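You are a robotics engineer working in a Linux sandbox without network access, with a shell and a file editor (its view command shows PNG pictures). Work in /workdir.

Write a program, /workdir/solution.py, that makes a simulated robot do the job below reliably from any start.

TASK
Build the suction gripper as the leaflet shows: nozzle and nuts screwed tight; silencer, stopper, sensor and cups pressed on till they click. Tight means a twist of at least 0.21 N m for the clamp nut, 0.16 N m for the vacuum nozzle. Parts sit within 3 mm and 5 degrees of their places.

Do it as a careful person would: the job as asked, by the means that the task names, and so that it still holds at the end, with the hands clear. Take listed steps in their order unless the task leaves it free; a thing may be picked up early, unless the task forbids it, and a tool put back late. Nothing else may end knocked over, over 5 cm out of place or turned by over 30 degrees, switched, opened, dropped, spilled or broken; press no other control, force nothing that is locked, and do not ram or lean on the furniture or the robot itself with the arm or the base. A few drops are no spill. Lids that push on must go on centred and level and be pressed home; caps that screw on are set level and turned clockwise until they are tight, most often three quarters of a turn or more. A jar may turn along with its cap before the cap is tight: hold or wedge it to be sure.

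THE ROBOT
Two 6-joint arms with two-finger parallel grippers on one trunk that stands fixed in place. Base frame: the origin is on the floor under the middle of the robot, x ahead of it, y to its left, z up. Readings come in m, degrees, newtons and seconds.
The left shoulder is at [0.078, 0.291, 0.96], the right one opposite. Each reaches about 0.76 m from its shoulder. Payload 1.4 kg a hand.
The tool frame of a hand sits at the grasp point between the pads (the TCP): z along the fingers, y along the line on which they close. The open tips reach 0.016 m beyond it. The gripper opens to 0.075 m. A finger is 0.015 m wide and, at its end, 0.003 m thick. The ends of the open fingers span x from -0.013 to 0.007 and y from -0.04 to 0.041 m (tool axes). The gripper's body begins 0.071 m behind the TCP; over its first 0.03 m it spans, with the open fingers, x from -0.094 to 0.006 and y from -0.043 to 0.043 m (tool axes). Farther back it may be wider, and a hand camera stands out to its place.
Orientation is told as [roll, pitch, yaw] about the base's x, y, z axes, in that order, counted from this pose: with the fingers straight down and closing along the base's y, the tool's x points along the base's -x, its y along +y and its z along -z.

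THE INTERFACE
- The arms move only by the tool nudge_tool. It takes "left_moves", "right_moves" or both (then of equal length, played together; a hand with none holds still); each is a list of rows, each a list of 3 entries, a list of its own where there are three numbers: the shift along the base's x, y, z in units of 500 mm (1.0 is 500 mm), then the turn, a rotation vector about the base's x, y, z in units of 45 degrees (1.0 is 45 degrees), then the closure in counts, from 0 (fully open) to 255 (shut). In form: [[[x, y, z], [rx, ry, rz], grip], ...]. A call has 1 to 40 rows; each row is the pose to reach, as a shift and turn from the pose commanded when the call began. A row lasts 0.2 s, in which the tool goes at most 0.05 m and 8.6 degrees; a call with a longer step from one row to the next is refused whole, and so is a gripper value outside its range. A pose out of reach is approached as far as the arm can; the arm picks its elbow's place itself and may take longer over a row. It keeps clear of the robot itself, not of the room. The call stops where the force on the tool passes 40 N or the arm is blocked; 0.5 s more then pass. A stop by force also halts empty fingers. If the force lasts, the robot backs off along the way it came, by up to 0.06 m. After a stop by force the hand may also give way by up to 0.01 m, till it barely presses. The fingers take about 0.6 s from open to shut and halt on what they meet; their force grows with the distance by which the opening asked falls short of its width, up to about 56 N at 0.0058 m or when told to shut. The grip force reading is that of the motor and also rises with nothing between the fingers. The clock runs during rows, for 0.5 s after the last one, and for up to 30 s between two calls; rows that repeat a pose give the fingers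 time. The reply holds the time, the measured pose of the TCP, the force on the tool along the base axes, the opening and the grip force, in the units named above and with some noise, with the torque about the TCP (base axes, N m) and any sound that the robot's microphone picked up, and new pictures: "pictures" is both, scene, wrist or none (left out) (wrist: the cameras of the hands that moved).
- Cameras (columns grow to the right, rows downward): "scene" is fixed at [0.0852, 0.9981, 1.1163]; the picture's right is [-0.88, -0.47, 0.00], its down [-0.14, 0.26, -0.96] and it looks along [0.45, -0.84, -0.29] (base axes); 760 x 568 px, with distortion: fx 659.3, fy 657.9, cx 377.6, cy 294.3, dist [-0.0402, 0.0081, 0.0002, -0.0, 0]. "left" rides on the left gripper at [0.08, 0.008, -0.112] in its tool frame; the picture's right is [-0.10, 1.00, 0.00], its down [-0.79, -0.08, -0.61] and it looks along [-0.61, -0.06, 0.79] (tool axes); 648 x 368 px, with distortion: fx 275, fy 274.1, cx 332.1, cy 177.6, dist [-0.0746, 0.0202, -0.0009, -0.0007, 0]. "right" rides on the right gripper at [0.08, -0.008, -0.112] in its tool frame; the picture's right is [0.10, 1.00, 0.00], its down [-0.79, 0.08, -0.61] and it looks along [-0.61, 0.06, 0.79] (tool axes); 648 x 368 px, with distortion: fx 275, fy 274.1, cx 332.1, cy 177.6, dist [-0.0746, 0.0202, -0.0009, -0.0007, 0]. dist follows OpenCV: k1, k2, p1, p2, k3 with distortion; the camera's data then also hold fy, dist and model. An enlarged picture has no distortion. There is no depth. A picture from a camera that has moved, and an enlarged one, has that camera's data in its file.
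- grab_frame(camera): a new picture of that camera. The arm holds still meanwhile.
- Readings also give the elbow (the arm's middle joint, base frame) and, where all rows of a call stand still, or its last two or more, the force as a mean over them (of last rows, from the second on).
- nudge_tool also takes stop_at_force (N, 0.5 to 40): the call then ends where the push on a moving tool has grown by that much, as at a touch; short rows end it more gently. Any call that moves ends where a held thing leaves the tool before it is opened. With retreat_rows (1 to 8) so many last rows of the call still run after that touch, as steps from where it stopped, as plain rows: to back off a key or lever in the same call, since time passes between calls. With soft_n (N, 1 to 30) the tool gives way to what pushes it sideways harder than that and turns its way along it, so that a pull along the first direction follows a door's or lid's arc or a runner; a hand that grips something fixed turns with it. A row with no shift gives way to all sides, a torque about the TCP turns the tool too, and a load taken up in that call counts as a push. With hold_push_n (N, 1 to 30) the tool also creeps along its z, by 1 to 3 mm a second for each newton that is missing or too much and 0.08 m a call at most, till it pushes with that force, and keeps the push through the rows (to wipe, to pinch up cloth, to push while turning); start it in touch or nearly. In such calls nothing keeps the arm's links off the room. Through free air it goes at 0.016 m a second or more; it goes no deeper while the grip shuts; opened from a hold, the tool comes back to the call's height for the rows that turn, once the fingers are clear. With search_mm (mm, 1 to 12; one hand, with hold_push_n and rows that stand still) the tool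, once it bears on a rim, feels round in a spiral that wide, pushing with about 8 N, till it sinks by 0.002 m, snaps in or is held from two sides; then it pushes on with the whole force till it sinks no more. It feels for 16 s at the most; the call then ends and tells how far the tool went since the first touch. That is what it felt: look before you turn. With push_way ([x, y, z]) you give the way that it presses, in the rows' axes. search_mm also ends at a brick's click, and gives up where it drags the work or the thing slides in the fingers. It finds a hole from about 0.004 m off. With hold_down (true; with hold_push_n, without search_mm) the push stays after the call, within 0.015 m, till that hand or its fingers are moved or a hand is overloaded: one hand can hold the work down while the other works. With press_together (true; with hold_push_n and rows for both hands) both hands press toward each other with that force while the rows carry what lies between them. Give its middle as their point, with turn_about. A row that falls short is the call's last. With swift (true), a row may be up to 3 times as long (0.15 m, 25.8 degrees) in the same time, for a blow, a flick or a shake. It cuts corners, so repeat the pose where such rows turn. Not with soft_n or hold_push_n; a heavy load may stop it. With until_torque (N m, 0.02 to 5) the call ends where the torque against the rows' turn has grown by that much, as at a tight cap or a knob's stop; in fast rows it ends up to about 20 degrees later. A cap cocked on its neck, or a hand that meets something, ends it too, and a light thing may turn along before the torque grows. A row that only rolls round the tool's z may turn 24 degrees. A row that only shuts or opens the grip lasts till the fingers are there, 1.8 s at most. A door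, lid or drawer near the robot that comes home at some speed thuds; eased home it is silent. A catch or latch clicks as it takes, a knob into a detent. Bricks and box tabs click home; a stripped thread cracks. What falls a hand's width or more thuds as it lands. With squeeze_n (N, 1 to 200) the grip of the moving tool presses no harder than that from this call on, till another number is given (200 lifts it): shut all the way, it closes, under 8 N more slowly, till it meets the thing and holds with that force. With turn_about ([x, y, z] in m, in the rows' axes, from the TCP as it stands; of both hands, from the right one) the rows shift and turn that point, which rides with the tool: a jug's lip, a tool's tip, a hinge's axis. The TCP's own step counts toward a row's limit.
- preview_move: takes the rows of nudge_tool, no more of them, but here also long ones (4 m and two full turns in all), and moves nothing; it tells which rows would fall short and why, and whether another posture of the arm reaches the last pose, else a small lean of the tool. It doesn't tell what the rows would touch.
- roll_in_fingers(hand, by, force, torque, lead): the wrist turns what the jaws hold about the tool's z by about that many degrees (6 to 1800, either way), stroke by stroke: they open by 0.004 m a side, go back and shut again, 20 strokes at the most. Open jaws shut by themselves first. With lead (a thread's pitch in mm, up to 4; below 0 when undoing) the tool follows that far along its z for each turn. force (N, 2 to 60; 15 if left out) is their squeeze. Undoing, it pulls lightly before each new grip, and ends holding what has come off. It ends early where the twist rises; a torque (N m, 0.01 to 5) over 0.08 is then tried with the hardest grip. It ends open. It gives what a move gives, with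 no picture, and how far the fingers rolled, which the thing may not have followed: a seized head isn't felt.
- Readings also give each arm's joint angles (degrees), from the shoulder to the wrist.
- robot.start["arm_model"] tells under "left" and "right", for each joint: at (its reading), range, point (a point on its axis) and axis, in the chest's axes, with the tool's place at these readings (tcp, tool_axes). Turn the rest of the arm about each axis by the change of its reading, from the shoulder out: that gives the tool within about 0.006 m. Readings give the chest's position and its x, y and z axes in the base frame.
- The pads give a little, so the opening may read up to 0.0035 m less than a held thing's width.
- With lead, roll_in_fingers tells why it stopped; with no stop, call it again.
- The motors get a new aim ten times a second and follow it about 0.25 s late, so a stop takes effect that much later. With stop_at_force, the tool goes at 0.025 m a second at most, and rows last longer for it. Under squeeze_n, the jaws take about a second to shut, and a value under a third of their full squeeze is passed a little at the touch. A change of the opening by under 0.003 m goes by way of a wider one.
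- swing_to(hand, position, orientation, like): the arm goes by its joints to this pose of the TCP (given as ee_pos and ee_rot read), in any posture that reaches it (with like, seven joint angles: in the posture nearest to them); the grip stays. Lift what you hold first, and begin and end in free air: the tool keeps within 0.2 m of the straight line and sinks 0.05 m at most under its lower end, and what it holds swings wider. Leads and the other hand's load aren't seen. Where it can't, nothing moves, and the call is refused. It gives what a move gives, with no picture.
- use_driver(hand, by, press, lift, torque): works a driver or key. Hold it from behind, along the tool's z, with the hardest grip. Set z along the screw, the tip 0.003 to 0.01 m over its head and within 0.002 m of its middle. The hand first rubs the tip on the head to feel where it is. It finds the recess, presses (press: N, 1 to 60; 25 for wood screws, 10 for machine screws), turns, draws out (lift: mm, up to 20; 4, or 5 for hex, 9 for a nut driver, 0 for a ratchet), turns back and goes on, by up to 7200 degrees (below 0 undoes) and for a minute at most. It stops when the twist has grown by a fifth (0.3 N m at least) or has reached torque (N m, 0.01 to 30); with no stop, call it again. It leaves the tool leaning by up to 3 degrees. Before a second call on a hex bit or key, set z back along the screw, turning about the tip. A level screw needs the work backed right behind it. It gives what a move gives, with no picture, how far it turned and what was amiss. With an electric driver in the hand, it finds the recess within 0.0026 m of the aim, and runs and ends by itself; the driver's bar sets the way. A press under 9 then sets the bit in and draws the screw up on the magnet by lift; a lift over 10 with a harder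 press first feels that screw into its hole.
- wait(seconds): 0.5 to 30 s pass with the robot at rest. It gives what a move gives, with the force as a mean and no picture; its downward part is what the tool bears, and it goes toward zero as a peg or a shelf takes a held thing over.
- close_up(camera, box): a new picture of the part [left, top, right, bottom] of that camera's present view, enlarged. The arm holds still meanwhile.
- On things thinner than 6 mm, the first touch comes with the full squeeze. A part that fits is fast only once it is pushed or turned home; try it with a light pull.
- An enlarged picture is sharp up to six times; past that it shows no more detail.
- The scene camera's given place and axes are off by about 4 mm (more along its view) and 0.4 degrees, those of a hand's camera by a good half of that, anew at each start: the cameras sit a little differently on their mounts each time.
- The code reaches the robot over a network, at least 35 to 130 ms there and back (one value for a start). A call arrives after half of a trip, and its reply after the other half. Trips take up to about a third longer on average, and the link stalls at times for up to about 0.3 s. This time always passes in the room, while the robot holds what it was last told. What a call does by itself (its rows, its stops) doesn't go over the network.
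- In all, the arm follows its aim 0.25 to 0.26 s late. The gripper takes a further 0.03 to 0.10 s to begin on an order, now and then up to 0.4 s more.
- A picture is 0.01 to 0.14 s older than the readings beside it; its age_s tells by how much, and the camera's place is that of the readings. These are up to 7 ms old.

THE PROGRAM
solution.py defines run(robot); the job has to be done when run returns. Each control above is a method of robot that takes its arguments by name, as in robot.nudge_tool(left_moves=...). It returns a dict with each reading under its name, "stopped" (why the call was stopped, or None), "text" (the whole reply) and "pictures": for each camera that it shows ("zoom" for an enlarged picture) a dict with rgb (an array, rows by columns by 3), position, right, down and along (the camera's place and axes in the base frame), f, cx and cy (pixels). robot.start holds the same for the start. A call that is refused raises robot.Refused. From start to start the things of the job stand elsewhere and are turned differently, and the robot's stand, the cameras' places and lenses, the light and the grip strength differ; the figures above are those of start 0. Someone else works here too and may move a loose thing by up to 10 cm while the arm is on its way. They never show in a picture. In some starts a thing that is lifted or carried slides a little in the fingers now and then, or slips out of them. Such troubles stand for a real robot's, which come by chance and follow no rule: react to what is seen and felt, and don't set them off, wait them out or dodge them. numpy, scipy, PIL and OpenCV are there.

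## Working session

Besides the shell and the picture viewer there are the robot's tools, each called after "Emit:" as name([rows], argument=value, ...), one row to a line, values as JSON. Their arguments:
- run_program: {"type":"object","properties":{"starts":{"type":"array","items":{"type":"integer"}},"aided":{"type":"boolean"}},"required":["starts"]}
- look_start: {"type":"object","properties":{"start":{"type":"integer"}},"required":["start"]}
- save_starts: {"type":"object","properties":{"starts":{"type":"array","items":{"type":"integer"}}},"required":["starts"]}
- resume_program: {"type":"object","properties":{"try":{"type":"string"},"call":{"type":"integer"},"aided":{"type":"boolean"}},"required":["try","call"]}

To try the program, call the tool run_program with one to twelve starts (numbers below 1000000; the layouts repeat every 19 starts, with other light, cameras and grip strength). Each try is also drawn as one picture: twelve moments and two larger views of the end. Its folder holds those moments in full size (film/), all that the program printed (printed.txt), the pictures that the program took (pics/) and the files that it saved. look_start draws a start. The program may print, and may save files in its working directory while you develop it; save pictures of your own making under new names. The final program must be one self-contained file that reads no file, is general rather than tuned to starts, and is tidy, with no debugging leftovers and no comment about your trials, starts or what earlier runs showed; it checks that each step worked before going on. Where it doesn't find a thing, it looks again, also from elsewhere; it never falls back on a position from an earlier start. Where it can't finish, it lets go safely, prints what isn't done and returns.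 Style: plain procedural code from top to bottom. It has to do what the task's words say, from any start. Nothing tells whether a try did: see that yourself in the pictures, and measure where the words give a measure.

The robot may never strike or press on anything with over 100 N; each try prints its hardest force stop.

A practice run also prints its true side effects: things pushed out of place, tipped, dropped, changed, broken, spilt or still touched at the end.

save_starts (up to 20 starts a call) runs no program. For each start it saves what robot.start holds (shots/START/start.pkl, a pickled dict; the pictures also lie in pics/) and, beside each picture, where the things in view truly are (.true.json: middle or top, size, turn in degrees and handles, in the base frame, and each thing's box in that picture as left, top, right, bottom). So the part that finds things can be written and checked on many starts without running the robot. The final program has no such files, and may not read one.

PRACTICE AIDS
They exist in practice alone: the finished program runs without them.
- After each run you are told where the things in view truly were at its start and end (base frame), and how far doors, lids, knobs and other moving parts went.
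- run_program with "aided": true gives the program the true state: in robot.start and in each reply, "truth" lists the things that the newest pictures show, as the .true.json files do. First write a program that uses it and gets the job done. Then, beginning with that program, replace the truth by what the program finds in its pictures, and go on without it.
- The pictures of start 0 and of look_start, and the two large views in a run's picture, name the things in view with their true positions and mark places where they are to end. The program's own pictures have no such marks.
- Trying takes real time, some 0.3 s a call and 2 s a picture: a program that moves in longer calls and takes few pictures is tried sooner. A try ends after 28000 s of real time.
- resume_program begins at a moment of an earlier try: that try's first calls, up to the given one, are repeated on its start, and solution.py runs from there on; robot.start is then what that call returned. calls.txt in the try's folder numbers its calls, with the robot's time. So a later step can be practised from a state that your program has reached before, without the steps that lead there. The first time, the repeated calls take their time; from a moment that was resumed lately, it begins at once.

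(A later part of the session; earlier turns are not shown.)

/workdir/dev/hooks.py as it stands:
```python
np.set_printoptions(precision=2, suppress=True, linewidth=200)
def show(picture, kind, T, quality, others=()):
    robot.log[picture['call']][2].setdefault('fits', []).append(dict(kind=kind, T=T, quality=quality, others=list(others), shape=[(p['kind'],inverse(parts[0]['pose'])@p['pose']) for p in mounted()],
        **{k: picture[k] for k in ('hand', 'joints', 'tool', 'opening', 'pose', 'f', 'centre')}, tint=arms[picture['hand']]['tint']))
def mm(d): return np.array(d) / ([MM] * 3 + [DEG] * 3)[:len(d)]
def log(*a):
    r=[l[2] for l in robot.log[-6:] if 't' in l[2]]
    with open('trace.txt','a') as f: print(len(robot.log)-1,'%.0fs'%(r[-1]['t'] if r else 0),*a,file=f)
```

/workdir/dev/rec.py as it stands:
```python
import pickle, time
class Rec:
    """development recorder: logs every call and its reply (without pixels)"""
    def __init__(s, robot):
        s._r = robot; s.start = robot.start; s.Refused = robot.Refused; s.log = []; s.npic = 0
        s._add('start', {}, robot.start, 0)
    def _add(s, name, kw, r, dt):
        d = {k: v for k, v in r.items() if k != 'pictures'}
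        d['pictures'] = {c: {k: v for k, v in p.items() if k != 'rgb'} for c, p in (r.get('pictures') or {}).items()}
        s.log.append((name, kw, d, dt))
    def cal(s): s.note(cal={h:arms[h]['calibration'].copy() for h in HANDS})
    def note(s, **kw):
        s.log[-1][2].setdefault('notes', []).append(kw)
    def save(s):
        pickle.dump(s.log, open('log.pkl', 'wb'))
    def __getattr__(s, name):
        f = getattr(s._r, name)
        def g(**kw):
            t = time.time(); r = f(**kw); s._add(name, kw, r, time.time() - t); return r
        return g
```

Emit:
run_program(starts=[139,142,143,144,145,146,150,153,154,155,151,147])

```text
start 139: the program ran to its end; ended at 3205 s after 1680 calls; force stops 0; side effects: none; picture: runs/040_start139/film.png
truly, at the start (base frame, m): hub plate middle [0.439, 0.013, 0.759], turned -23.0 degrees; long arm middle [0.466, 0.229, 0.76], turned 96.0 degrees; long arm middle [0.263, 0.202, 0.76], turned 76.0 degrees; short arm middle [0.463, 0.457, 0.76], turned 71.0 degrees; short arm middle [0.625, 0.309, 0.76], turned 121.0 degrees; clamp nut middle [0.334, 0.346, 0.747], turned 118.0 degrees; suction cup middle [0.441, -0.362, 0.753], turned -110.0 degrees; clamp nut middle [0.402, 0.182, 0.747], turned 168.0 degrees; suction cup middle [0.649, -0.345, 0.753], turned -35.0 degrees; clamp nut middle [0.385, 0.282, 0.747], turned 128.0 degrees; suction cup middle [0.431, -0.155, 0.753], turned 149.0 degrees; clamp nut middle [0.296, -0.237, 0.747], turned -175.0 degrees; suction cup middle [0.61, -0.433, 0.753], turned 121.0 degrees; vacuum nozzle middle [0.524, -0.309, 0.757], turned 92.0 degrees; silencer middle [0.275, -0.083, 0.752], turned -145.0 degrees; sheet sensor middle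 [0.468, -0.296, 0.769], turned 17.0 degrees
truly, at the end (base frame, m): hub plate middle [0.393, 0.002, 0.759], turned -83.0 degrees; long arm middle [0.443, 0.099, 0.772], turned 61.0 degrees; long arm middle [0.322, 0.085, 0.772], turned 132.0 degrees; short arm middle [0.351, -0.094, 0.772], turned -118.0 degrees; short arm middle [0.456, -0.083, 0.772], turned -48.0 degrees; clamp nut middle [0.434, -0.058, 0.773], turned 45.0 degrees; suction cup middle [0.336, -0.123, 0.795], turned -70.0 degrees; clamp nut middle [0.353, 0.049, 0.773], turned 122.0 degrees; suction cup middle [0.466, 0.141, 0.795], turned 45.0 degrees; clamp nut middle [0.421, 0.057, 0.773], turned 77.0 degrees; suction cup middle [0.478, -0.107, 0.795], turned 150.0 degrees; clamp nut middle [0.367, -0.066, 0.773], turned -157.0 degrees; suction cup middle [0.29, 0.12, 0.795], turned -159.0 degrees; vacuum nozzle middle [0.394, -0.005, 0.769], turned 142.0 degrees; silencer middle [0.394, -0.005, 0.791], turned 141.0 degrees; sheet sensor middle [0.357, -0.009, 0.771], turned 112.0 degrees
The suction gripper is built.
troubles 1

start 142: the program ran to its end; ended at 3084 s after 1611 calls; force stops 0; side effects: none; picture: runs/040_start142/film.png
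truly, at the start (base frame, m): hub plate middle [0.445, 0.245, 0.759], turned 175.0 degrees; long arm middle [0.671, 0.542, 0.76], turned 89.0 degrees; long arm middle [0.292, 0.416, 0.76], turned 26.0 degrees; short arm middle [0.423, 0.501, 0.76], turned -148.0 degrees; short arm middle [0.577, 0.398, 0.76], turned -77.0 degrees; clamp nut middle [0.546, 0.5, 0.747], turned 173.0 degrees; suction cup middle [0.616, -0.214, 0.753], turned -1.0 degrees; clamp nut middle [0.451, 0.379, 0.747], turned 12.0 degrees; suction cup middle [0.436, 0.001, 0.753], turned -23.0 degrees; clamp nut middle [0.574, 0.051, 0.747], turned -30.0 degrees; suction cup middle [0.41, 0.118, 0.753], turned -99.0 degrees; clamp nut middle [0.504, 0.046, 0.747], turned 96.0 degrees; suction cup middle [0.423, -0.155, 0.753], turned -73.0 degrees; vacuum nozzle middle [0.633, 0.119, 0.757], turned -92.0 degrees; silencer middle [0.695, -0.133, 0.752], turned 92.0 degrees; sheet sensor middle [0.349, 0.097, 0.769], turned -33.0 degrees
truly, at the end (base frame, m): hub plate middle [0.446, 0.247, 0.759], turned 172.0 degrees; long arm middle [0.526, 0.173, 0.772], turned -44.0 degrees; long arm middle [0.544, 0.294, 0.772], turned 27.0 degrees; short arm middle [0.364, 0.312, 0.772], turned 136.0 degrees; short arm middle [0.348, 0.208, 0.772], turned -153.0 degrees; clamp nut middle [0.502, 0.273, 0.773], turned 130.0 degrees; suction cup middle [0.561, 0.14, 0.795], turned 49.0 degrees; clamp nut middle [0.492, 0.206, 0.773], turned -51.0 degrees; suction cup middle [0.319, 0.193, 0.795], turned 39.0 degrees; clamp nut middle [0.378, 0.222, 0.773], turned -44.0 degrees; suction cup middle [0.34, 0.334, 0.795], turned -71.0 degrees; clamp nut middle [0.387, 0.29, 0.773], turned 158.0 degrees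; suction cup middle [0.587, 0.315, 0.795], turned -19.0 degrees; vacuum nozzle middle [0.44, 0.248, 0.769], turned -89.0 degrees; silencer middle [0.44, 0.248, 0.791], turned -170.0 degrees; sheet sensor middle [0.445, 0.284, 0.771], turned 0.0 degrees
The suction gripper is built.
troubles 1

start 143: the program ran to its end; ended at 3257 s after 1704 calls; force stops 0; side effects: none; picture: runs/040_start143/film.png
truly, at the start (base frame, m): hub plate middle [0.609, 0.037, 0.759], turned 98.0 degrees; long arm middle [0.436, 0.172, 0.76], turned -33.0 degrees; long arm middle [0.581, 0.336, 0.76], turned 88.0 degrees; short arm middle [0.457, 0.425, 0.76], turned 67.0 degrees; short arm middle [0.387, 0.247, 0.76], turned -178.0 degrees; clamp nut middle [0.476, 0.084, 0.747], turned 148.0 degrees; suction cup middle [0.487, -0.138, 0.753], turned -30.0 degrees; clamp nut middle [0.532, 0.386, 0.747], turned -18.0 degrees; suction cup middle [0.746, -0.215, 0.753], turned -38.0 degrees; clamp nut middle [0.357, -0.096, 0.747], turned 43.0 degrees; suction cup middle [0.493, -0.222, 0.753], turned 86.0 degrees; clamp nut middle [0.368, 0.094, 0.747], turned -164.0 degrees; suction cup middle [0.546, -0.298, 0.753], turned -114.0 degrees; vacuum nozzle middle [0.404, -0.284, 0.757], turned -60.0 degrees; silencer middle [0.316, -0.045, 0.752], turned 34.0 degrees; sheet sensor middle [0.482, -0.068, 0.769], turned 76.0 degrees
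truly, at the end (base frame, m): hub plate middle [0.432, 0.182, 0.759], turned 126.0 degrees; long arm middle [0.435, 0.073, 0.772], turned -89.0 degrees; long arm middle [0.534, 0.144, 0.772], turned -19.0 degrees; short arm middle [0.422, 0.287, 0.772], turned 91.0 degrees; short arm middle [0.337, 0.225, 0.772], turned 161.0 degrees; clamp nut middle [0.49, 0.16, 0.773], turned 146.0 degrees; suction cup middle [0.579, 0.129, 0.795], turned 38.0 degrees; clamp nut middle [0.367, 0.214, 0.773], turned -179.0 degrees; suction cup middle [0.306, 0.235, 0.795], turned -37.0 degrees; sheet sensor middle [0.458, 0.209, 0.771], turned 130.0 degrees
The suction gripper is built.
troubles 0

start 144: the program ran to its end; ended at 3148 s after 1645 calls; force stops 0; side effects: none; picture: runs/040_start144/film.png
truly, at the start (base frame, m): hub plate middle [0.612, 0.125, 0.759], turned -88.0 degrees; long arm middle [0.568, 0.275, 0.76], turned 7.0 degrees; long arm middle [0.524, 0.481, 0.76], turned 122.0 degrees; short arm middle [0.341, 0.498, 0.76], turned 61.0 degrees; short arm middle [0.368, 0.176, 0.76], turned 156.0 degrees; clamp nut middle [0.55, 0.392, 0.747], turned 96.0 degrees; suction cup middle [0.52, -0.188, 0.753], turned -57.0 degrees; clamp nut middle [0.461, 0.335, 0.747], turned 90.0 degrees; suction cup middle [0.536, -0.055, 0.753], turned -177.0 degrees; clamp nut middle [0.493, -0.257, 0.747], turned -92.0 degrees; suction cup middle [0.751, -0.293, 0.753], turned -98.0 degrees; clamp nut middle [0.357, -0.09, 0.747], turned -71.0 degrees; suction cup middle [0.528, -0.354, 0.753], turned -39.0 degrees; vacuum nozzle middle [0.645, -0.342, 0.757], turned -16.0 degrees; silencer middle [0.484, -0.053, 0.752], turned 152.0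 degrees; sheet sensor middle [0.478, -0.113, 0.749], turned -89.0 degrees
truly, at the end (base frame, m): hub plate middle [0.399, 0.108, 0.759], turned -92.0 degrees; long arm middle [0.464, 0.196, 0.772], turned 53.0 degrees; long arm middle [0.342, 0.201, 0.772], turned 123.0 degrees; short arm middle [0.448, 0.015, 0.772], turned -57.0 degrees; short arm middle [0.343, 0.019, 0.772], turned -127.0 degrees; clamp nut middle [0.436, 0.158, 0.773], turned -25.0 degrees; suction cup middle [0.466, -0.012, 0.795], turned -35.0 degrees; clamp nut middle [0.431, 0.042, 0.773], turned -3.0 degrees; suction cup middle [0.316, 0.241, 0.795], turned -143.0 degrees; clamp nut middle [0.363, 0.045, 0.773], turned -67.0 degrees; suction cup middle [0.323, -0.007, 0.795], turned -71.0 degrees; clamp nut middle [0.368, 0.161, 0.773], turned -154.0 degrees; suction cup middle [0.493, 0.234, 0.795], turned 107.0 degrees; vacuum nozzle middle [0.399, 0.101, 0.769], turned 53.0 degrees; silencer middle [0.399, 0.101, 0.791], turned 170.0 degrees; sheet sensor middle [0.362, 0.103, 0.771], turned 71.0 degrees
The suction gripper is built.
troubles 2

start 145: the program ran to its end; ended at 3495 s after 1749 calls; force stops 0; side effects: none; picture: runs/040_start145/film.png
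truly, at the start (base frame, m): hub plate middle [0.515, 0.256, 0.759], turned -90.0 degrees; long arm middle [0.622, 0.561, 0.76], turned -10.0 degrees; long arm middle [0.402, 0.574, 0.76], turned -28.0 degrees; short arm middle [0.454, 0.487, 0.76], turned -173.0 degrees; short arm middle [0.63, 0.321, 0.76], turned 84.0 degrees; clamp nut middle [0.327, 0.408, 0.747], turned -106.0 degrees; suction cup middle [0.658, 0.217, 0.753], turned -166.0 degrees; clamp nut middle [0.514, 0.438, 0.747], turned -98.0 degrees; suction cup middle [0.743, -0.09, 0.753], turned -75.0 degrees; clamp nut middle [0.392, 0.199, 0.747], turned -78.0 degrees; suction cup middle [0.49, -0.184, 0.753], turned 14.0 degrees; clamp nut middle [0.394, 0.304, 0.747], turned 2.0 degrees; suction cup middle [0.598, -0.254, 0.753], turned 163.0 degrees; vacuum nozzle middle [0.348, -0.136, 0.757], turned -47.0 degrees; silencer middle [0.429, -0.164, 0.752], turned 172.0 degrees; sheet sensor middle [0.319, 0.101, 0.769], turned 121.0 degrees
truly, at the end (base frame, m): hub plate middle [0.457, 0.28, 0.759], turned -69.0 degrees; long arm middle [0.482, 0.386, 0.772], turned 76.0 degrees; long arm middle [0.368, 0.342, 0.772], turned 146.0 degrees; short arm middle [0.44, 0.176, 0.772], turned -104.0 degrees; short arm middle [0.539, 0.213, 0.772], turned -34.0 degrees; clamp nut middle [0.448, 0.208, 0.773], turned 145.0 degrees; suction cup middle [0.432, 0.145, 0.795], turned -177.0 degrees; clamp nut middle [0.407, 0.316, 0.773], turned -122.0 degrees; suction cup middle [0.566, 0.195, 0.795], turned 88.0 degrees; clamp nut middle [0.471, 0.34, 0.773], turned -91.0 degrees; suction cup middle [0.329, 0.369, 0.795], turned 125.0 degrees; clamp nut middle [0.512, 0.232, 0.773], turned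 -33.0 degrees; suction cup middle [0.494, 0.432, 0.795], turned -93.0 degrees; vacuum nozzle middle [0.459, 0.274, 0.769], turned -93.0 degrees; silencer middle [0.459, 0.274, 0.791], turned -134.0 degrees; sheet sensor middle [0.425, 0.261, 0.771], turned 175.0 degrees
The suction gripper is built.
troubles 0

start 146: the program ran to its end; ended at 3748 s after 1981 calls; force stops 0; side effects: none; picture: runs/040_start146/film.png
truly, at the start (base frame, m): hub plate middle [0.615, 0.083, 0.759], turned -99.0 degrees; long arm middle [0.737, 0.369, 0.76], turned -136.0 degrees; long arm middle [0.424, 0.212, 0.76], turned 0.0 degrees; short arm middle [0.61, 0.328, 0.76], turned -58.0 degrees; short arm middle [0.384, 0.044, 0.76], turned 70.0 degrees; clamp nut middle [0.48, 0.071, 0.747], turned 111.0 degrees; suction cup middle [0.417, -0.131, 0.753], turned 58.0 degrees; clamp nut middle [0.412, 0.304, 0.747], turned -126.0 degrees; suction cup middle [0.428, -0.428, 0.753], turned -179.0 degrees; clamp nut middle [0.455, 0.124, 0.747], turned 106.0 degrees; suction cup middle [0.476, -0.347, 0.755], turned 175.0 degrees; clamp nut middle [0.545, -0.234, 0.747], turned 1.0 degrees; suction cup middle [0.383, -0.262, 0.753], turned 165.0 degrees; vacuum nozzle middle [0.803, -0.344, 0.757], turned 101.0 degrees; silencer middle [0.564, -0.372, 0.752], turned 79.0 degrees; sheet sensor middle [0.572, -0.172, 0.769], turned -76.0 degrees
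truly, at the end (base frame, m): hub plate middle [0.453, 0.241, 0.759], turned -88.0 degrees; long arm middle [0.389, 0.33, 0.772], turned 127.0 degrees; long arm middle [0.511, 0.334, 0.772], turned 57.0 degrees; short arm middle [0.509, 0.152, 0.772], turned -53.0 degrees; short arm middle [0.404, 0.149, 0.772], turned -124.0 degrees; clamp nut middle [0.486, 0.294, 0.773], turned 101.0 degrees; suction cup middle [0.386, 0.122, 0.795], turned 86.0 degrees; clamp nut middle [0.418, 0.292, 0.773], turned -145.0 degrees; suction cup middle [0.528, 0.126, 0.795], turned -104.0 degrees; clamp nut middle [0.49, 0.178, 0.773], turned 98.0 degrees; clamp nut middle [0.422, 0.176, 0.773], turned -29.0 degrees; suction cup middle [0.361, 0.368, 0.795], turned -99.0 degrees; vacuum nozzle middle [0.454, 0.235, 0.769], turned -72.0 degrees; silencer middle [0.454, 0.235, 0.791], turned 75.0 degrees; sheet sensor middle [0.417, 0.234, 0.771], turned 2.0 degrees; blanking stopper middle [0.491, 0.236, 0.754], turned 86.0 degrees
The suction gripper is built.
troubles 0

start 150: the program ran to its end; ended at 3139 s after 1618 calls; force stops 0; side effects: none; picture: runs/040_start150/film.png
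truly, at the start (base frame, m): hub plate middle [0.531, 0.03, 0.759], turned 90.0 degrees; long arm middle [0.69, 0.204, 0.76], turned -149.0 degrees; long arm middle [0.568, 0.34, 0.76], turned -156.0 degrees; short arm middle [0.383, 0.229, 0.76], turned -29.0 degrees; short arm middle [0.34, 0.336, 0.76], turned 99.0 degrees; clamp nut middle [0.513, 0.201, 0.747], turned -47.0 degrees; suction cup middle [0.406, -0.097, 0.753], turned -23.0 degrees; clamp nut middle [0.367, -0.015, 0.747], turned 114.0 degrees; suction cup middle [0.29, -0.251, 0.753], turned -95.0 degrees; clamp nut middle [0.305, 0.068, 0.747], turned 47.0 degrees; suction cup middle [0.291, -0.369, 0.753], turned -145.0 degrees; clamp nut middle [0.32, -0.089, 0.747], turned 101.0 degrees; suction cup middle [0.531, -0.251, 0.754], turned 99.0 degrees; vacuum nozzle middle [0.652, -0.214, 0.757], turned 89.0 degrees; silencer middle [0.571, -0.149, 0.752], turned 20.0 degrees; sheet sensor middle [0.478, -0.258, 0.769], turned 118.0 degrees
truly, at the end (base frame, m): hub plate middle [0.417, 0.171, 0.759], turned 115.0 degrees; long arm middle [0.51, 0.114, 0.772], turned -31.0 degrees; long arm middle [0.399, 0.063, 0.772], turned -100.0 degrees; short arm middle [0.426, 0.275, 0.772], turned 80.0 degrees; short arm middle [0.331, 0.231, 0.772], turned 150.0 degrees; clamp nut middle [0.408, 0.109, 0.773], turned -84.0 degrees; suction cup middle [0.432, 0.307, 0.795], turned 17.0 degrees; clamp nut middle [0.421, 0.243, 0.773], turned 138.0 degrees; suction cup middle [0.551, 0.09, 0.795], turned -45.0 degrees; clamp nut middle [0.47, 0.138, 0.773], turned 39.0 degrees; suction cup middle [0.391, 0.016, 0.795], turned -85.0 degrees; clamp nut middle [0.359, 0.215, 0.773], turned 109.0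 degrees; suction cup middle [0.303, 0.247, 0.795], turned 94.0 degrees; vacuum nozzle middle [0.414, 0.176, 0.769], turned -175.0 degrees; silencer middle [0.414, 0.176, 0.791], turned 76.0 degrees; sheet sensor middle [0.448, 0.192, 0.771], turned -147.0 degrees
The suction gripper is built.
troubles 0

start 153: the program ran to its end; ended at 3279 s after 1706 calls; force stops 0; side effects: none; picture: runs/040_start153/film.png
truly, at the start (base frame, m): hub plate middle [0.437, 0.085, 0.759], turned 87.0 degrees; long arm middle [0.732, 0.371, 0.76], turned 20.0 degrees; long arm middle [0.623, 0.216, 0.76], turned 108.0 degrees; short arm middle [0.449, 0.304, 0.76], turned 29.0 degrees; short arm middle [0.512, 0.399, 0.76], turned 4.0 degrees; clamp nut middle [0.283, 0.255, 0.747], turned 91.0 degrees; suction cup middle [0.635, 0.103, 0.753], turned -50.0 degrees; clamp nut middle [0.313, 0.408, 0.747], turned -78.0 degrees; suction cup middle [0.484, -0.121, 0.753], turned 26.0 degrees; clamp nut middle [0.283, 0.078, 0.747], turned -135.0 degrees; suction cup middle [0.319, -0.28, 0.753], turned 171.0 degrees; clamp nut middle [0.29, -0.11, 0.747], turned 66.0 degrees; suction cup middle [0.461, -0.305, 0.753], turned 68.0 degrees; vacuum nozzle middle [0.658, -0.031, 0.757], turned 114.0 degrees; silencer middle [0.424, -0.217, 0.752], turned 35.0 degrees; sheet sensor middle [0.293, -0.214, 0.769], turned 9.0 degrees
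truly, at the end (base frame, m): hub plate middle [0.425, 0.104, 0.759], turned 74.0 degrees; long arm middle [0.341, 0.033, 0.772], turned -141.0 degrees; long arm middle [0.46, 0.0, 0.772], turned -71.0 degrees; short arm middle [0.399, 0.205, 0.772], turned 110.0 degrees; short arm middle [0.5, 0.177, 0.772], turned 40.0 degrees; clamp nut middle [0.475, 0.156, 0.773], turned 73.0 degrees; suction cup middle [0.388, 0.236, 0.795], turned -41.0 degrees; clamp nut middle [0.378, 0.063, 0.773], turned -158.0 degrees; suction cup middle [0.305, 0.003, 0.795], turned 49.0 degrees; clamp nut middle [0.41, 0.175, 0.773], turned -135.0 degrees; suction cup middle [0.525, 0.198, 0.795], turned -43.0 degrees; clamp nut middle [0.444, 0.045, 0.773], turned 38.0 degrees; suction cup middle [0.475, -0.045, 0.795], turned 95.0 degrees; vacuum nozzle middle [0.427, 0.11, 0.769], turned 168.0 degrees; silencer middle [0.427, 0.11, 0.791], turned 78.0 degrees; sheet sensor middle [0.462, 0.1, 0.771], turned 55.0 degrees
The suction gripper is built.
troubles 0

start 154: the program ran to its end; ended at 3276 s after 1676 calls; force stops 0; side effects: none; picture: runs/040_start154/film.png
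truly, at the start (base frame, m): hub plate middle [0.555, 0.071, 0.759], turned 166.0 degrees; long arm middle [0.508, 0.214, 0.76], turned -1.0 degrees; long arm middle [0.547, 0.409, 0.76], turned 97.0 degrees; short arm middle [0.665, 0.3, 0.76], turned 85.0 degrees; short arm middle [0.561, 0.276, 0.76], turned -25.0 degrees; clamp nut middle [0.42, 0.27, 0.747], turned -26.0 degrees; suction cup middle [0.657, -0.086, 0.753], turned -92.0 degrees; clamp nut middle [0.443, 0.329, 0.747], turned -67.0 degrees; suction cup middle [0.679, -0.204, 0.753], turned -135.0 degrees; clamp nut middle [0.395, 0.061, 0.747], turned 101.0 degrees; suction cup middle [0.34, -0.176, 0.753], turned 169.0 degrees; clamp nut middle [0.505, -0.088, 0.747], turned -75.0 degrees; suction cup middle [0.492, -0.359, 0.753], turned 85.0 degrees; vacuum nozzle middle [0.383, -0.048, 0.757], turned -162.0 degrees; silencer middle [0.507, -0.292, 0.752], turned 167.0 degrees; sheet sensor middle [0.483, -0.204, 0.769], turned 128.0 degrees
truly, at the end (base frame, m): hub plate middle [0.413, 0.116, 0.759], turned 166.0 degrees; long arm middle [0.515, 0.154, 0.772], turned 21.0 degrees; long arm middle [0.485, 0.035, 0.772], turned -49.0 degrees; short arm middle [0.312, 0.087, 0.772], turned -158.0 degrees; short arm middle [0.337, 0.189, 0.772], turned 131.0 degrees; clamp nut middle [0.455, 0.071, 0.773], turned -87.0 degrees; suction cup middle [0.517, -0.001, 0.795], turned -89.0 degrees; clamp nut middle [0.471, 0.137, 0.773], turned -71.0 degrees; suction cup middle [0.559, 0.171, 0.795], turned -67.0 degrees; clamp nut middle [0.358, 0.165, 0.773], turned 67.0 degrees; suction cup middle [0.315, 0.214, 0.795], turned -150.0 degrees; clamp nut middle [0.342, 0.099, 0.773], turned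 -98.0 degrees; suction cup middle [0.282, 0.074, 0.795], turned 149.0 degrees; vacuum nozzle middle [0.406, 0.118, 0.769], turned -125.0 degrees; silencer middle [0.406, 0.118, 0.791], turned -147.0 degrees; sheet sensor middle [0.415, 0.154, 0.771], turned -156.0 degrees
The suction gripper is built.
troubles 0

start 155: the program ran to its end; ended at 2893 s after 1496 calls; force stops 0; side effects: none; picture: runs/040_start155/film.png
truly, at the start (base frame, m): hub plate middle [0.437, -0.034, 0.759], turned -110.0 degrees; long arm middle [0.608, 0.114, 0.76], turned 106.0 degrees; long arm middle [0.509, 0.321, 0.76], turned 13.0 degrees; short arm middle [0.464, 0.203, 0.76], turned 58.0 degrees; short arm middle [0.3, 0.316, 0.76], turned 15.0 degrees; clamp nut middle [0.295, 0.18, 0.747], turned 59.0 degrees; suction cup middle [0.467, -0.421, 0.753], turned 137.0 degrees; clamp nut middle [0.467, -0.197, 0.747], turned 173.0 degrees; suction cup middle [0.604, -0.548, 0.753], turned -129.0 degrees; clamp nut middle [0.264, -0.155, 0.747], turned -110.0 degrees; suction cup middle [0.604, -0.102, 0.753], turned -79.0 degrees; clamp nut middle [0.283, 0.033, 0.747], turned 98.0 degrees; suction cup middle [0.33, -0.317, 0.753], turned -104.0 degrees; vacuum nozzle middle [0.268, -0.3, 0.757], turned 86.0 degrees; silencer middle [0.631, -0.285, 0.752], turned 147.0 degrees; sheet sensor middle [0.575, -0.012, 0.769], turned -79.0 degrees
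truly, at the end (base frame, m): hub plate middle [0.401, 0.004, 0.759], turned -96.0 degrees; long arm middle [0.349, 0.1, 0.772], turned 120.0 degrees; long arm middle [0.471, 0.088, 0.772], turned 49.0 degrees; short arm middle [0.444, -0.092, 0.772], turned -61.0 degrees; short arm middle [0.339, -0.081, 0.772], turned -131.0 degrees; clamp nut middle [0.372, 0.059, 0.773], turned 32.0 degrees; suction cup middle [0.318, -0.106, 0.795], turned -175.0 degrees; clamp nut middle [0.44, 0.052, 0.773], turned -175.0 degrees; suction cup middle [0.502, 0.124, 0.795], turned -49.0 degrees; clamp nut middle [0.429, -0.063, 0.773], turned -135.0 degrees; suction cup middle [0.326, 0.141, 0.795], turned -46.0 degrees; clamp nut middle [0.361, -0.057, 0.773], turned 61.0 degrees; suction cup middle [0.46, -0.121, 0.795], turned -76.0 degrees; vacuum nozzle middle [0.4, -0.002, 0.769], turned 75.0 degrees; silencer middle [0.4, -0.002, 0.791], turned -169.0 degrees; sheet sensor middle [0.364, 0.001, 0.771], turned -90.0 degrees
The suction gripper is built.
troubles 0

start 151: the program ran to its end; ended at 3256 s after 1660 calls; force stops 0; side effects: none; picture: runs/040_start151/film.png
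truly, at the start (base frame, m): hub plate middle [0.499, 0.146, 0.759], turned -88.0 degrees; long arm middle [0.46, 0.493, 0.76], turned 94.0 degrees; long arm middle [0.436, 0.301, 0.76], turned 13.0 degrees; short arm middle [0.251, 0.219, 0.76], turned -70.0 degrees; short arm middle [0.257, 0.408, 0.76], turned 38.0 degrees; clamp nut middle [0.347, 0.164, 0.747], turned -126.0 degrees; suction cup middle [0.428, -0.238, 0.753], turned 50.0 degrees; clamp nut middle [0.336, 0.105, 0.747], turned 142.0 degrees; suction cup middle [0.282, 0.015, 0.753], turned -156.0 degrees; clamp nut middle [0.554, 0.289, 0.747], turned -81.0 degrees; suction cup middle [0.472, -0.01, 0.753], turned -24.0 degrees; clamp nut middle [0.237, -0.214, 0.747], turned -110.0 degrees; suction cup middle [0.43, -0.328, 0.753], turned -108.0 degrees; vacuum nozzle middle [0.354, -0.366, 0.757], turned -50.0 degrees; silencer middle [0.34, 0.042, 0.752], turned -145.0 degrees; sheet sensor middle [0.285, 0.129, 0.769], turned 78.0 degrees
truly, at the end (base frame, m): hub plate middle [0.442, 0.187, 0.759], turned -95.0 degrees; long arm middle [0.388, 0.282, 0.772], turned 120.0 degrees; long arm middle [0.51, 0.273, 0.772], turned 50.0 degrees; short arm middle [0.382, 0.101, 0.772], turned -130.0 degrees; clamp nut middle [0.412, 0.242, 0.773], turned -152.0 degrees; suction cup middle [0.361, 0.076, 0.795], turned 102.0 degrees; clamp nut middle [0.471, 0.121, 0.773], turned 83.0 degrees; suction cup middle [0.541, 0.309, 0.795], turned -115.0 degrees; clamp nut middle [0.48, 0.236, 0.773], turned -21.0 degrees; suction cup middle [0.364, 0.323, 0.795], turned 107.0 degrees; silencer middle [0.442, 0.181, 0.791], turned -68.0 degrees; sheet sensor middle [0.405, 0.184, 0.771], turned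 114.0 degrees; blanking stopper middle [0.478, 0.178, 0.754], turned 14.0 degrees
The suction gripper is built.
troubles 2

start 147: the program ran to its end; ended at 3162 s after 1686 calls; force stops 0; side effects: none; picture: runs/040_start147/film.png
truly, at the start (base frame, m): hub plate middle [0.428, -0.058, 0.759], turned 89.0 degrees; long arm middle [0.55, 0.181, 0.76], turned 10.0 degrees; long arm middle [0.396, 0.12, 0.76], turned -3.0 degrees; short arm middle [0.513, 0.317, 0.76], turned 72.0 degrees; short arm middle [0.272, 0.048, 0.76], turned 7.0 degrees; clamp nut middle [0.531, 0.116, 0.747], turned 55.0 degrees; suction cup middle [0.588, -0.081, 0.753], turned -44.0 degrees; clamp nut middle [0.242, -0.301, 0.747], turned -50.0 degrees; suction cup middle [0.337, -0.451, 0.753], turned 84.0 degrees; clamp nut middle [0.418, -0.297, 0.747], turned -40.0 degrees; suction cup middle [0.239, -0.152, 0.753], turned 57.0 degrees; clamp nut middle [0.262, -0.089, 0.747], turned -145.0 degrees; suction cup middle [0.443, -0.396, 0.753], turned 92.0 degrees; vacuum nozzle middle [0.743, -0.316, 0.757], turned -7.0 degrees; silencer middle [0.304, -0.042, 0.752], turned 27.0 degrees; sheet sensor middle [0.551, -0.181, 0.769], turned 44.0 degrees
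truly, at the end (base frame, m): hub plate middle [0.386, -0.096, 0.759], turned 75.0 degrees; long arm middle [0.422, -0.199, 0.772], turned -71.0 degrees; long arm middle [0.304, -0.167, 0.772], turned -140.0 degrees; short arm middle [0.36, 0.006, 0.772], turned 110.0 degrees; short arm middle [0.461, -0.022, 0.772], turned 40.0 degrees; clamp nut middle [0.436, -0.043, 0.773], turned 5.0 degrees; suction cup middle [0.486, -0.001, 0.795], turned -34.0 degrees; clamp nut middle [0.37, -0.025, 0.773], turned 33.0 degrees; suction cup middle [0.267, -0.197, 0.795], turned 133.0 degrees; clamp nut middle [0.405, -0.154, 0.773], turned -37.0 degrees; suction cup middle [0.348, 0.036, 0.795], turned 7.0 degrees; clamp nut middle [0.34, -0.137, 0.773], turned -162.0 degrees; suction cup middle [0.437, -0.244, 0.795], turned 122.0 degrees; silencer middle [0.388, -0.09, 0.791], turned 32.0 degrees; blanking stopper middle [0.352, -0.08, 0.754], turned 6.0 degrees
The suction gripper is built.
troubles 1
```

```bash
cd /workdir && grep "TROUBLE\|heard pop\|Traceback" runs/040*/trace.txt | cut -c1-260; wc -l src/*.py
```

```text
runs/040_start139/trace.txt:1349 2592s TROUBLE the silencer is no longer where it was
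runs/040_start142/trace.txt:1315 2545s TROUBLE the stopper is no longer where it was
runs/040_start144/trace.txt:347 699s TROUBLE the left arm was stopped: stopped in row 17 (left hand): the held thing left the tool; the commanded pose is now the measured one
runs/040_start144/trace.txt:398 787s TROUBLE the long lies differently than planned
runs/040_start147/trace.txt:892 1617s TROUBLE the nut is no longer where it was
runs/040_start151/trace.txt:164 371s TROUBLE the nut is no longer where it was
runs/040_start151/trace.txt:1609 3154s TROUBLE the cup is no longer where it was
    89 src/10_geometry.py
   153 src/20_models.py
   124 src/30_arms.py
   154 src/40_motion.py
   132 src/45_travel.py
   247 src/50_vision.py
   125 src/60_calibration.py
   186 src/70_survey.py
   376 src/80_handling.py
   427 src/90_assembly.py
    98 src/95_job.py
  2111 total
```

```bash
cd /workdir && cat tools/build.py && python3 tools/build.py final && wc solution.py && (python3 -m pyflakes solution.py 2>&1 | head -20); grep -n "print\|open(\|pickle\|dbg\|trace\|save" solution.py
```

```text
# build.py final | build.py [dev files] [state.pkl] [stop=NAME]
import sys, glob, base64, zlib
src=''.join(open(f).read() for f in sorted(glob.glob('/workdir/src/*.py')))
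A=sys.argv[1:]
if A==['final']:
    out=''.join(l for l in src.splitlines(True) if not l.rstrip().endswith('#dbg'))
else:
    st=[f for f in A if f.endswith('.pkl')]; stop=[f[5:] for f in A if f.startswith('stop=')]
    out=src+'\n'+''.join(open('/workdir/'+f).read() for f in ['dev/rec.py','dev/hooks.py','dev/main.py']+[f for f in A if f.endswith('.py')])
    out+='\nSTOP=%r\nSTATE=%r\n'%(stop[0] if stop else None,base64.b64encode(zlib.compress(open(st[0],'rb').read())) if st else None)
open('/workdir/solution.py','w').write(out); compile(out,'solution.py','exec')
  2070  13472 101012 solution.py
python3.13: No module named pyflakes
1598:def footprint(points, step=0.014):
1632:    cost += 100 * (room_at(apply_each(stands, footprint(OUTSPREAD, 0.025))).min(1) < 0.012)
1633:    best = (np.inf, here, [], apply(here, footprint(OUTSPREAD))[:, :2])
1637:        swept = apply_each(hub_way(stands[k]), footprint(COARSE["hub"]))
1638:        area = np.vstack([*swept[1:], apply(stands[k], footprint(OUTSPREAD))])[:, :2]
2055:            print("Beginning again:", trouble)
2069:                print("While clearing the hands:", trouble)
2070:    print("Not done: " + ", ".join(open_steps()) if open_steps() else "The suction gripper is built.")
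```

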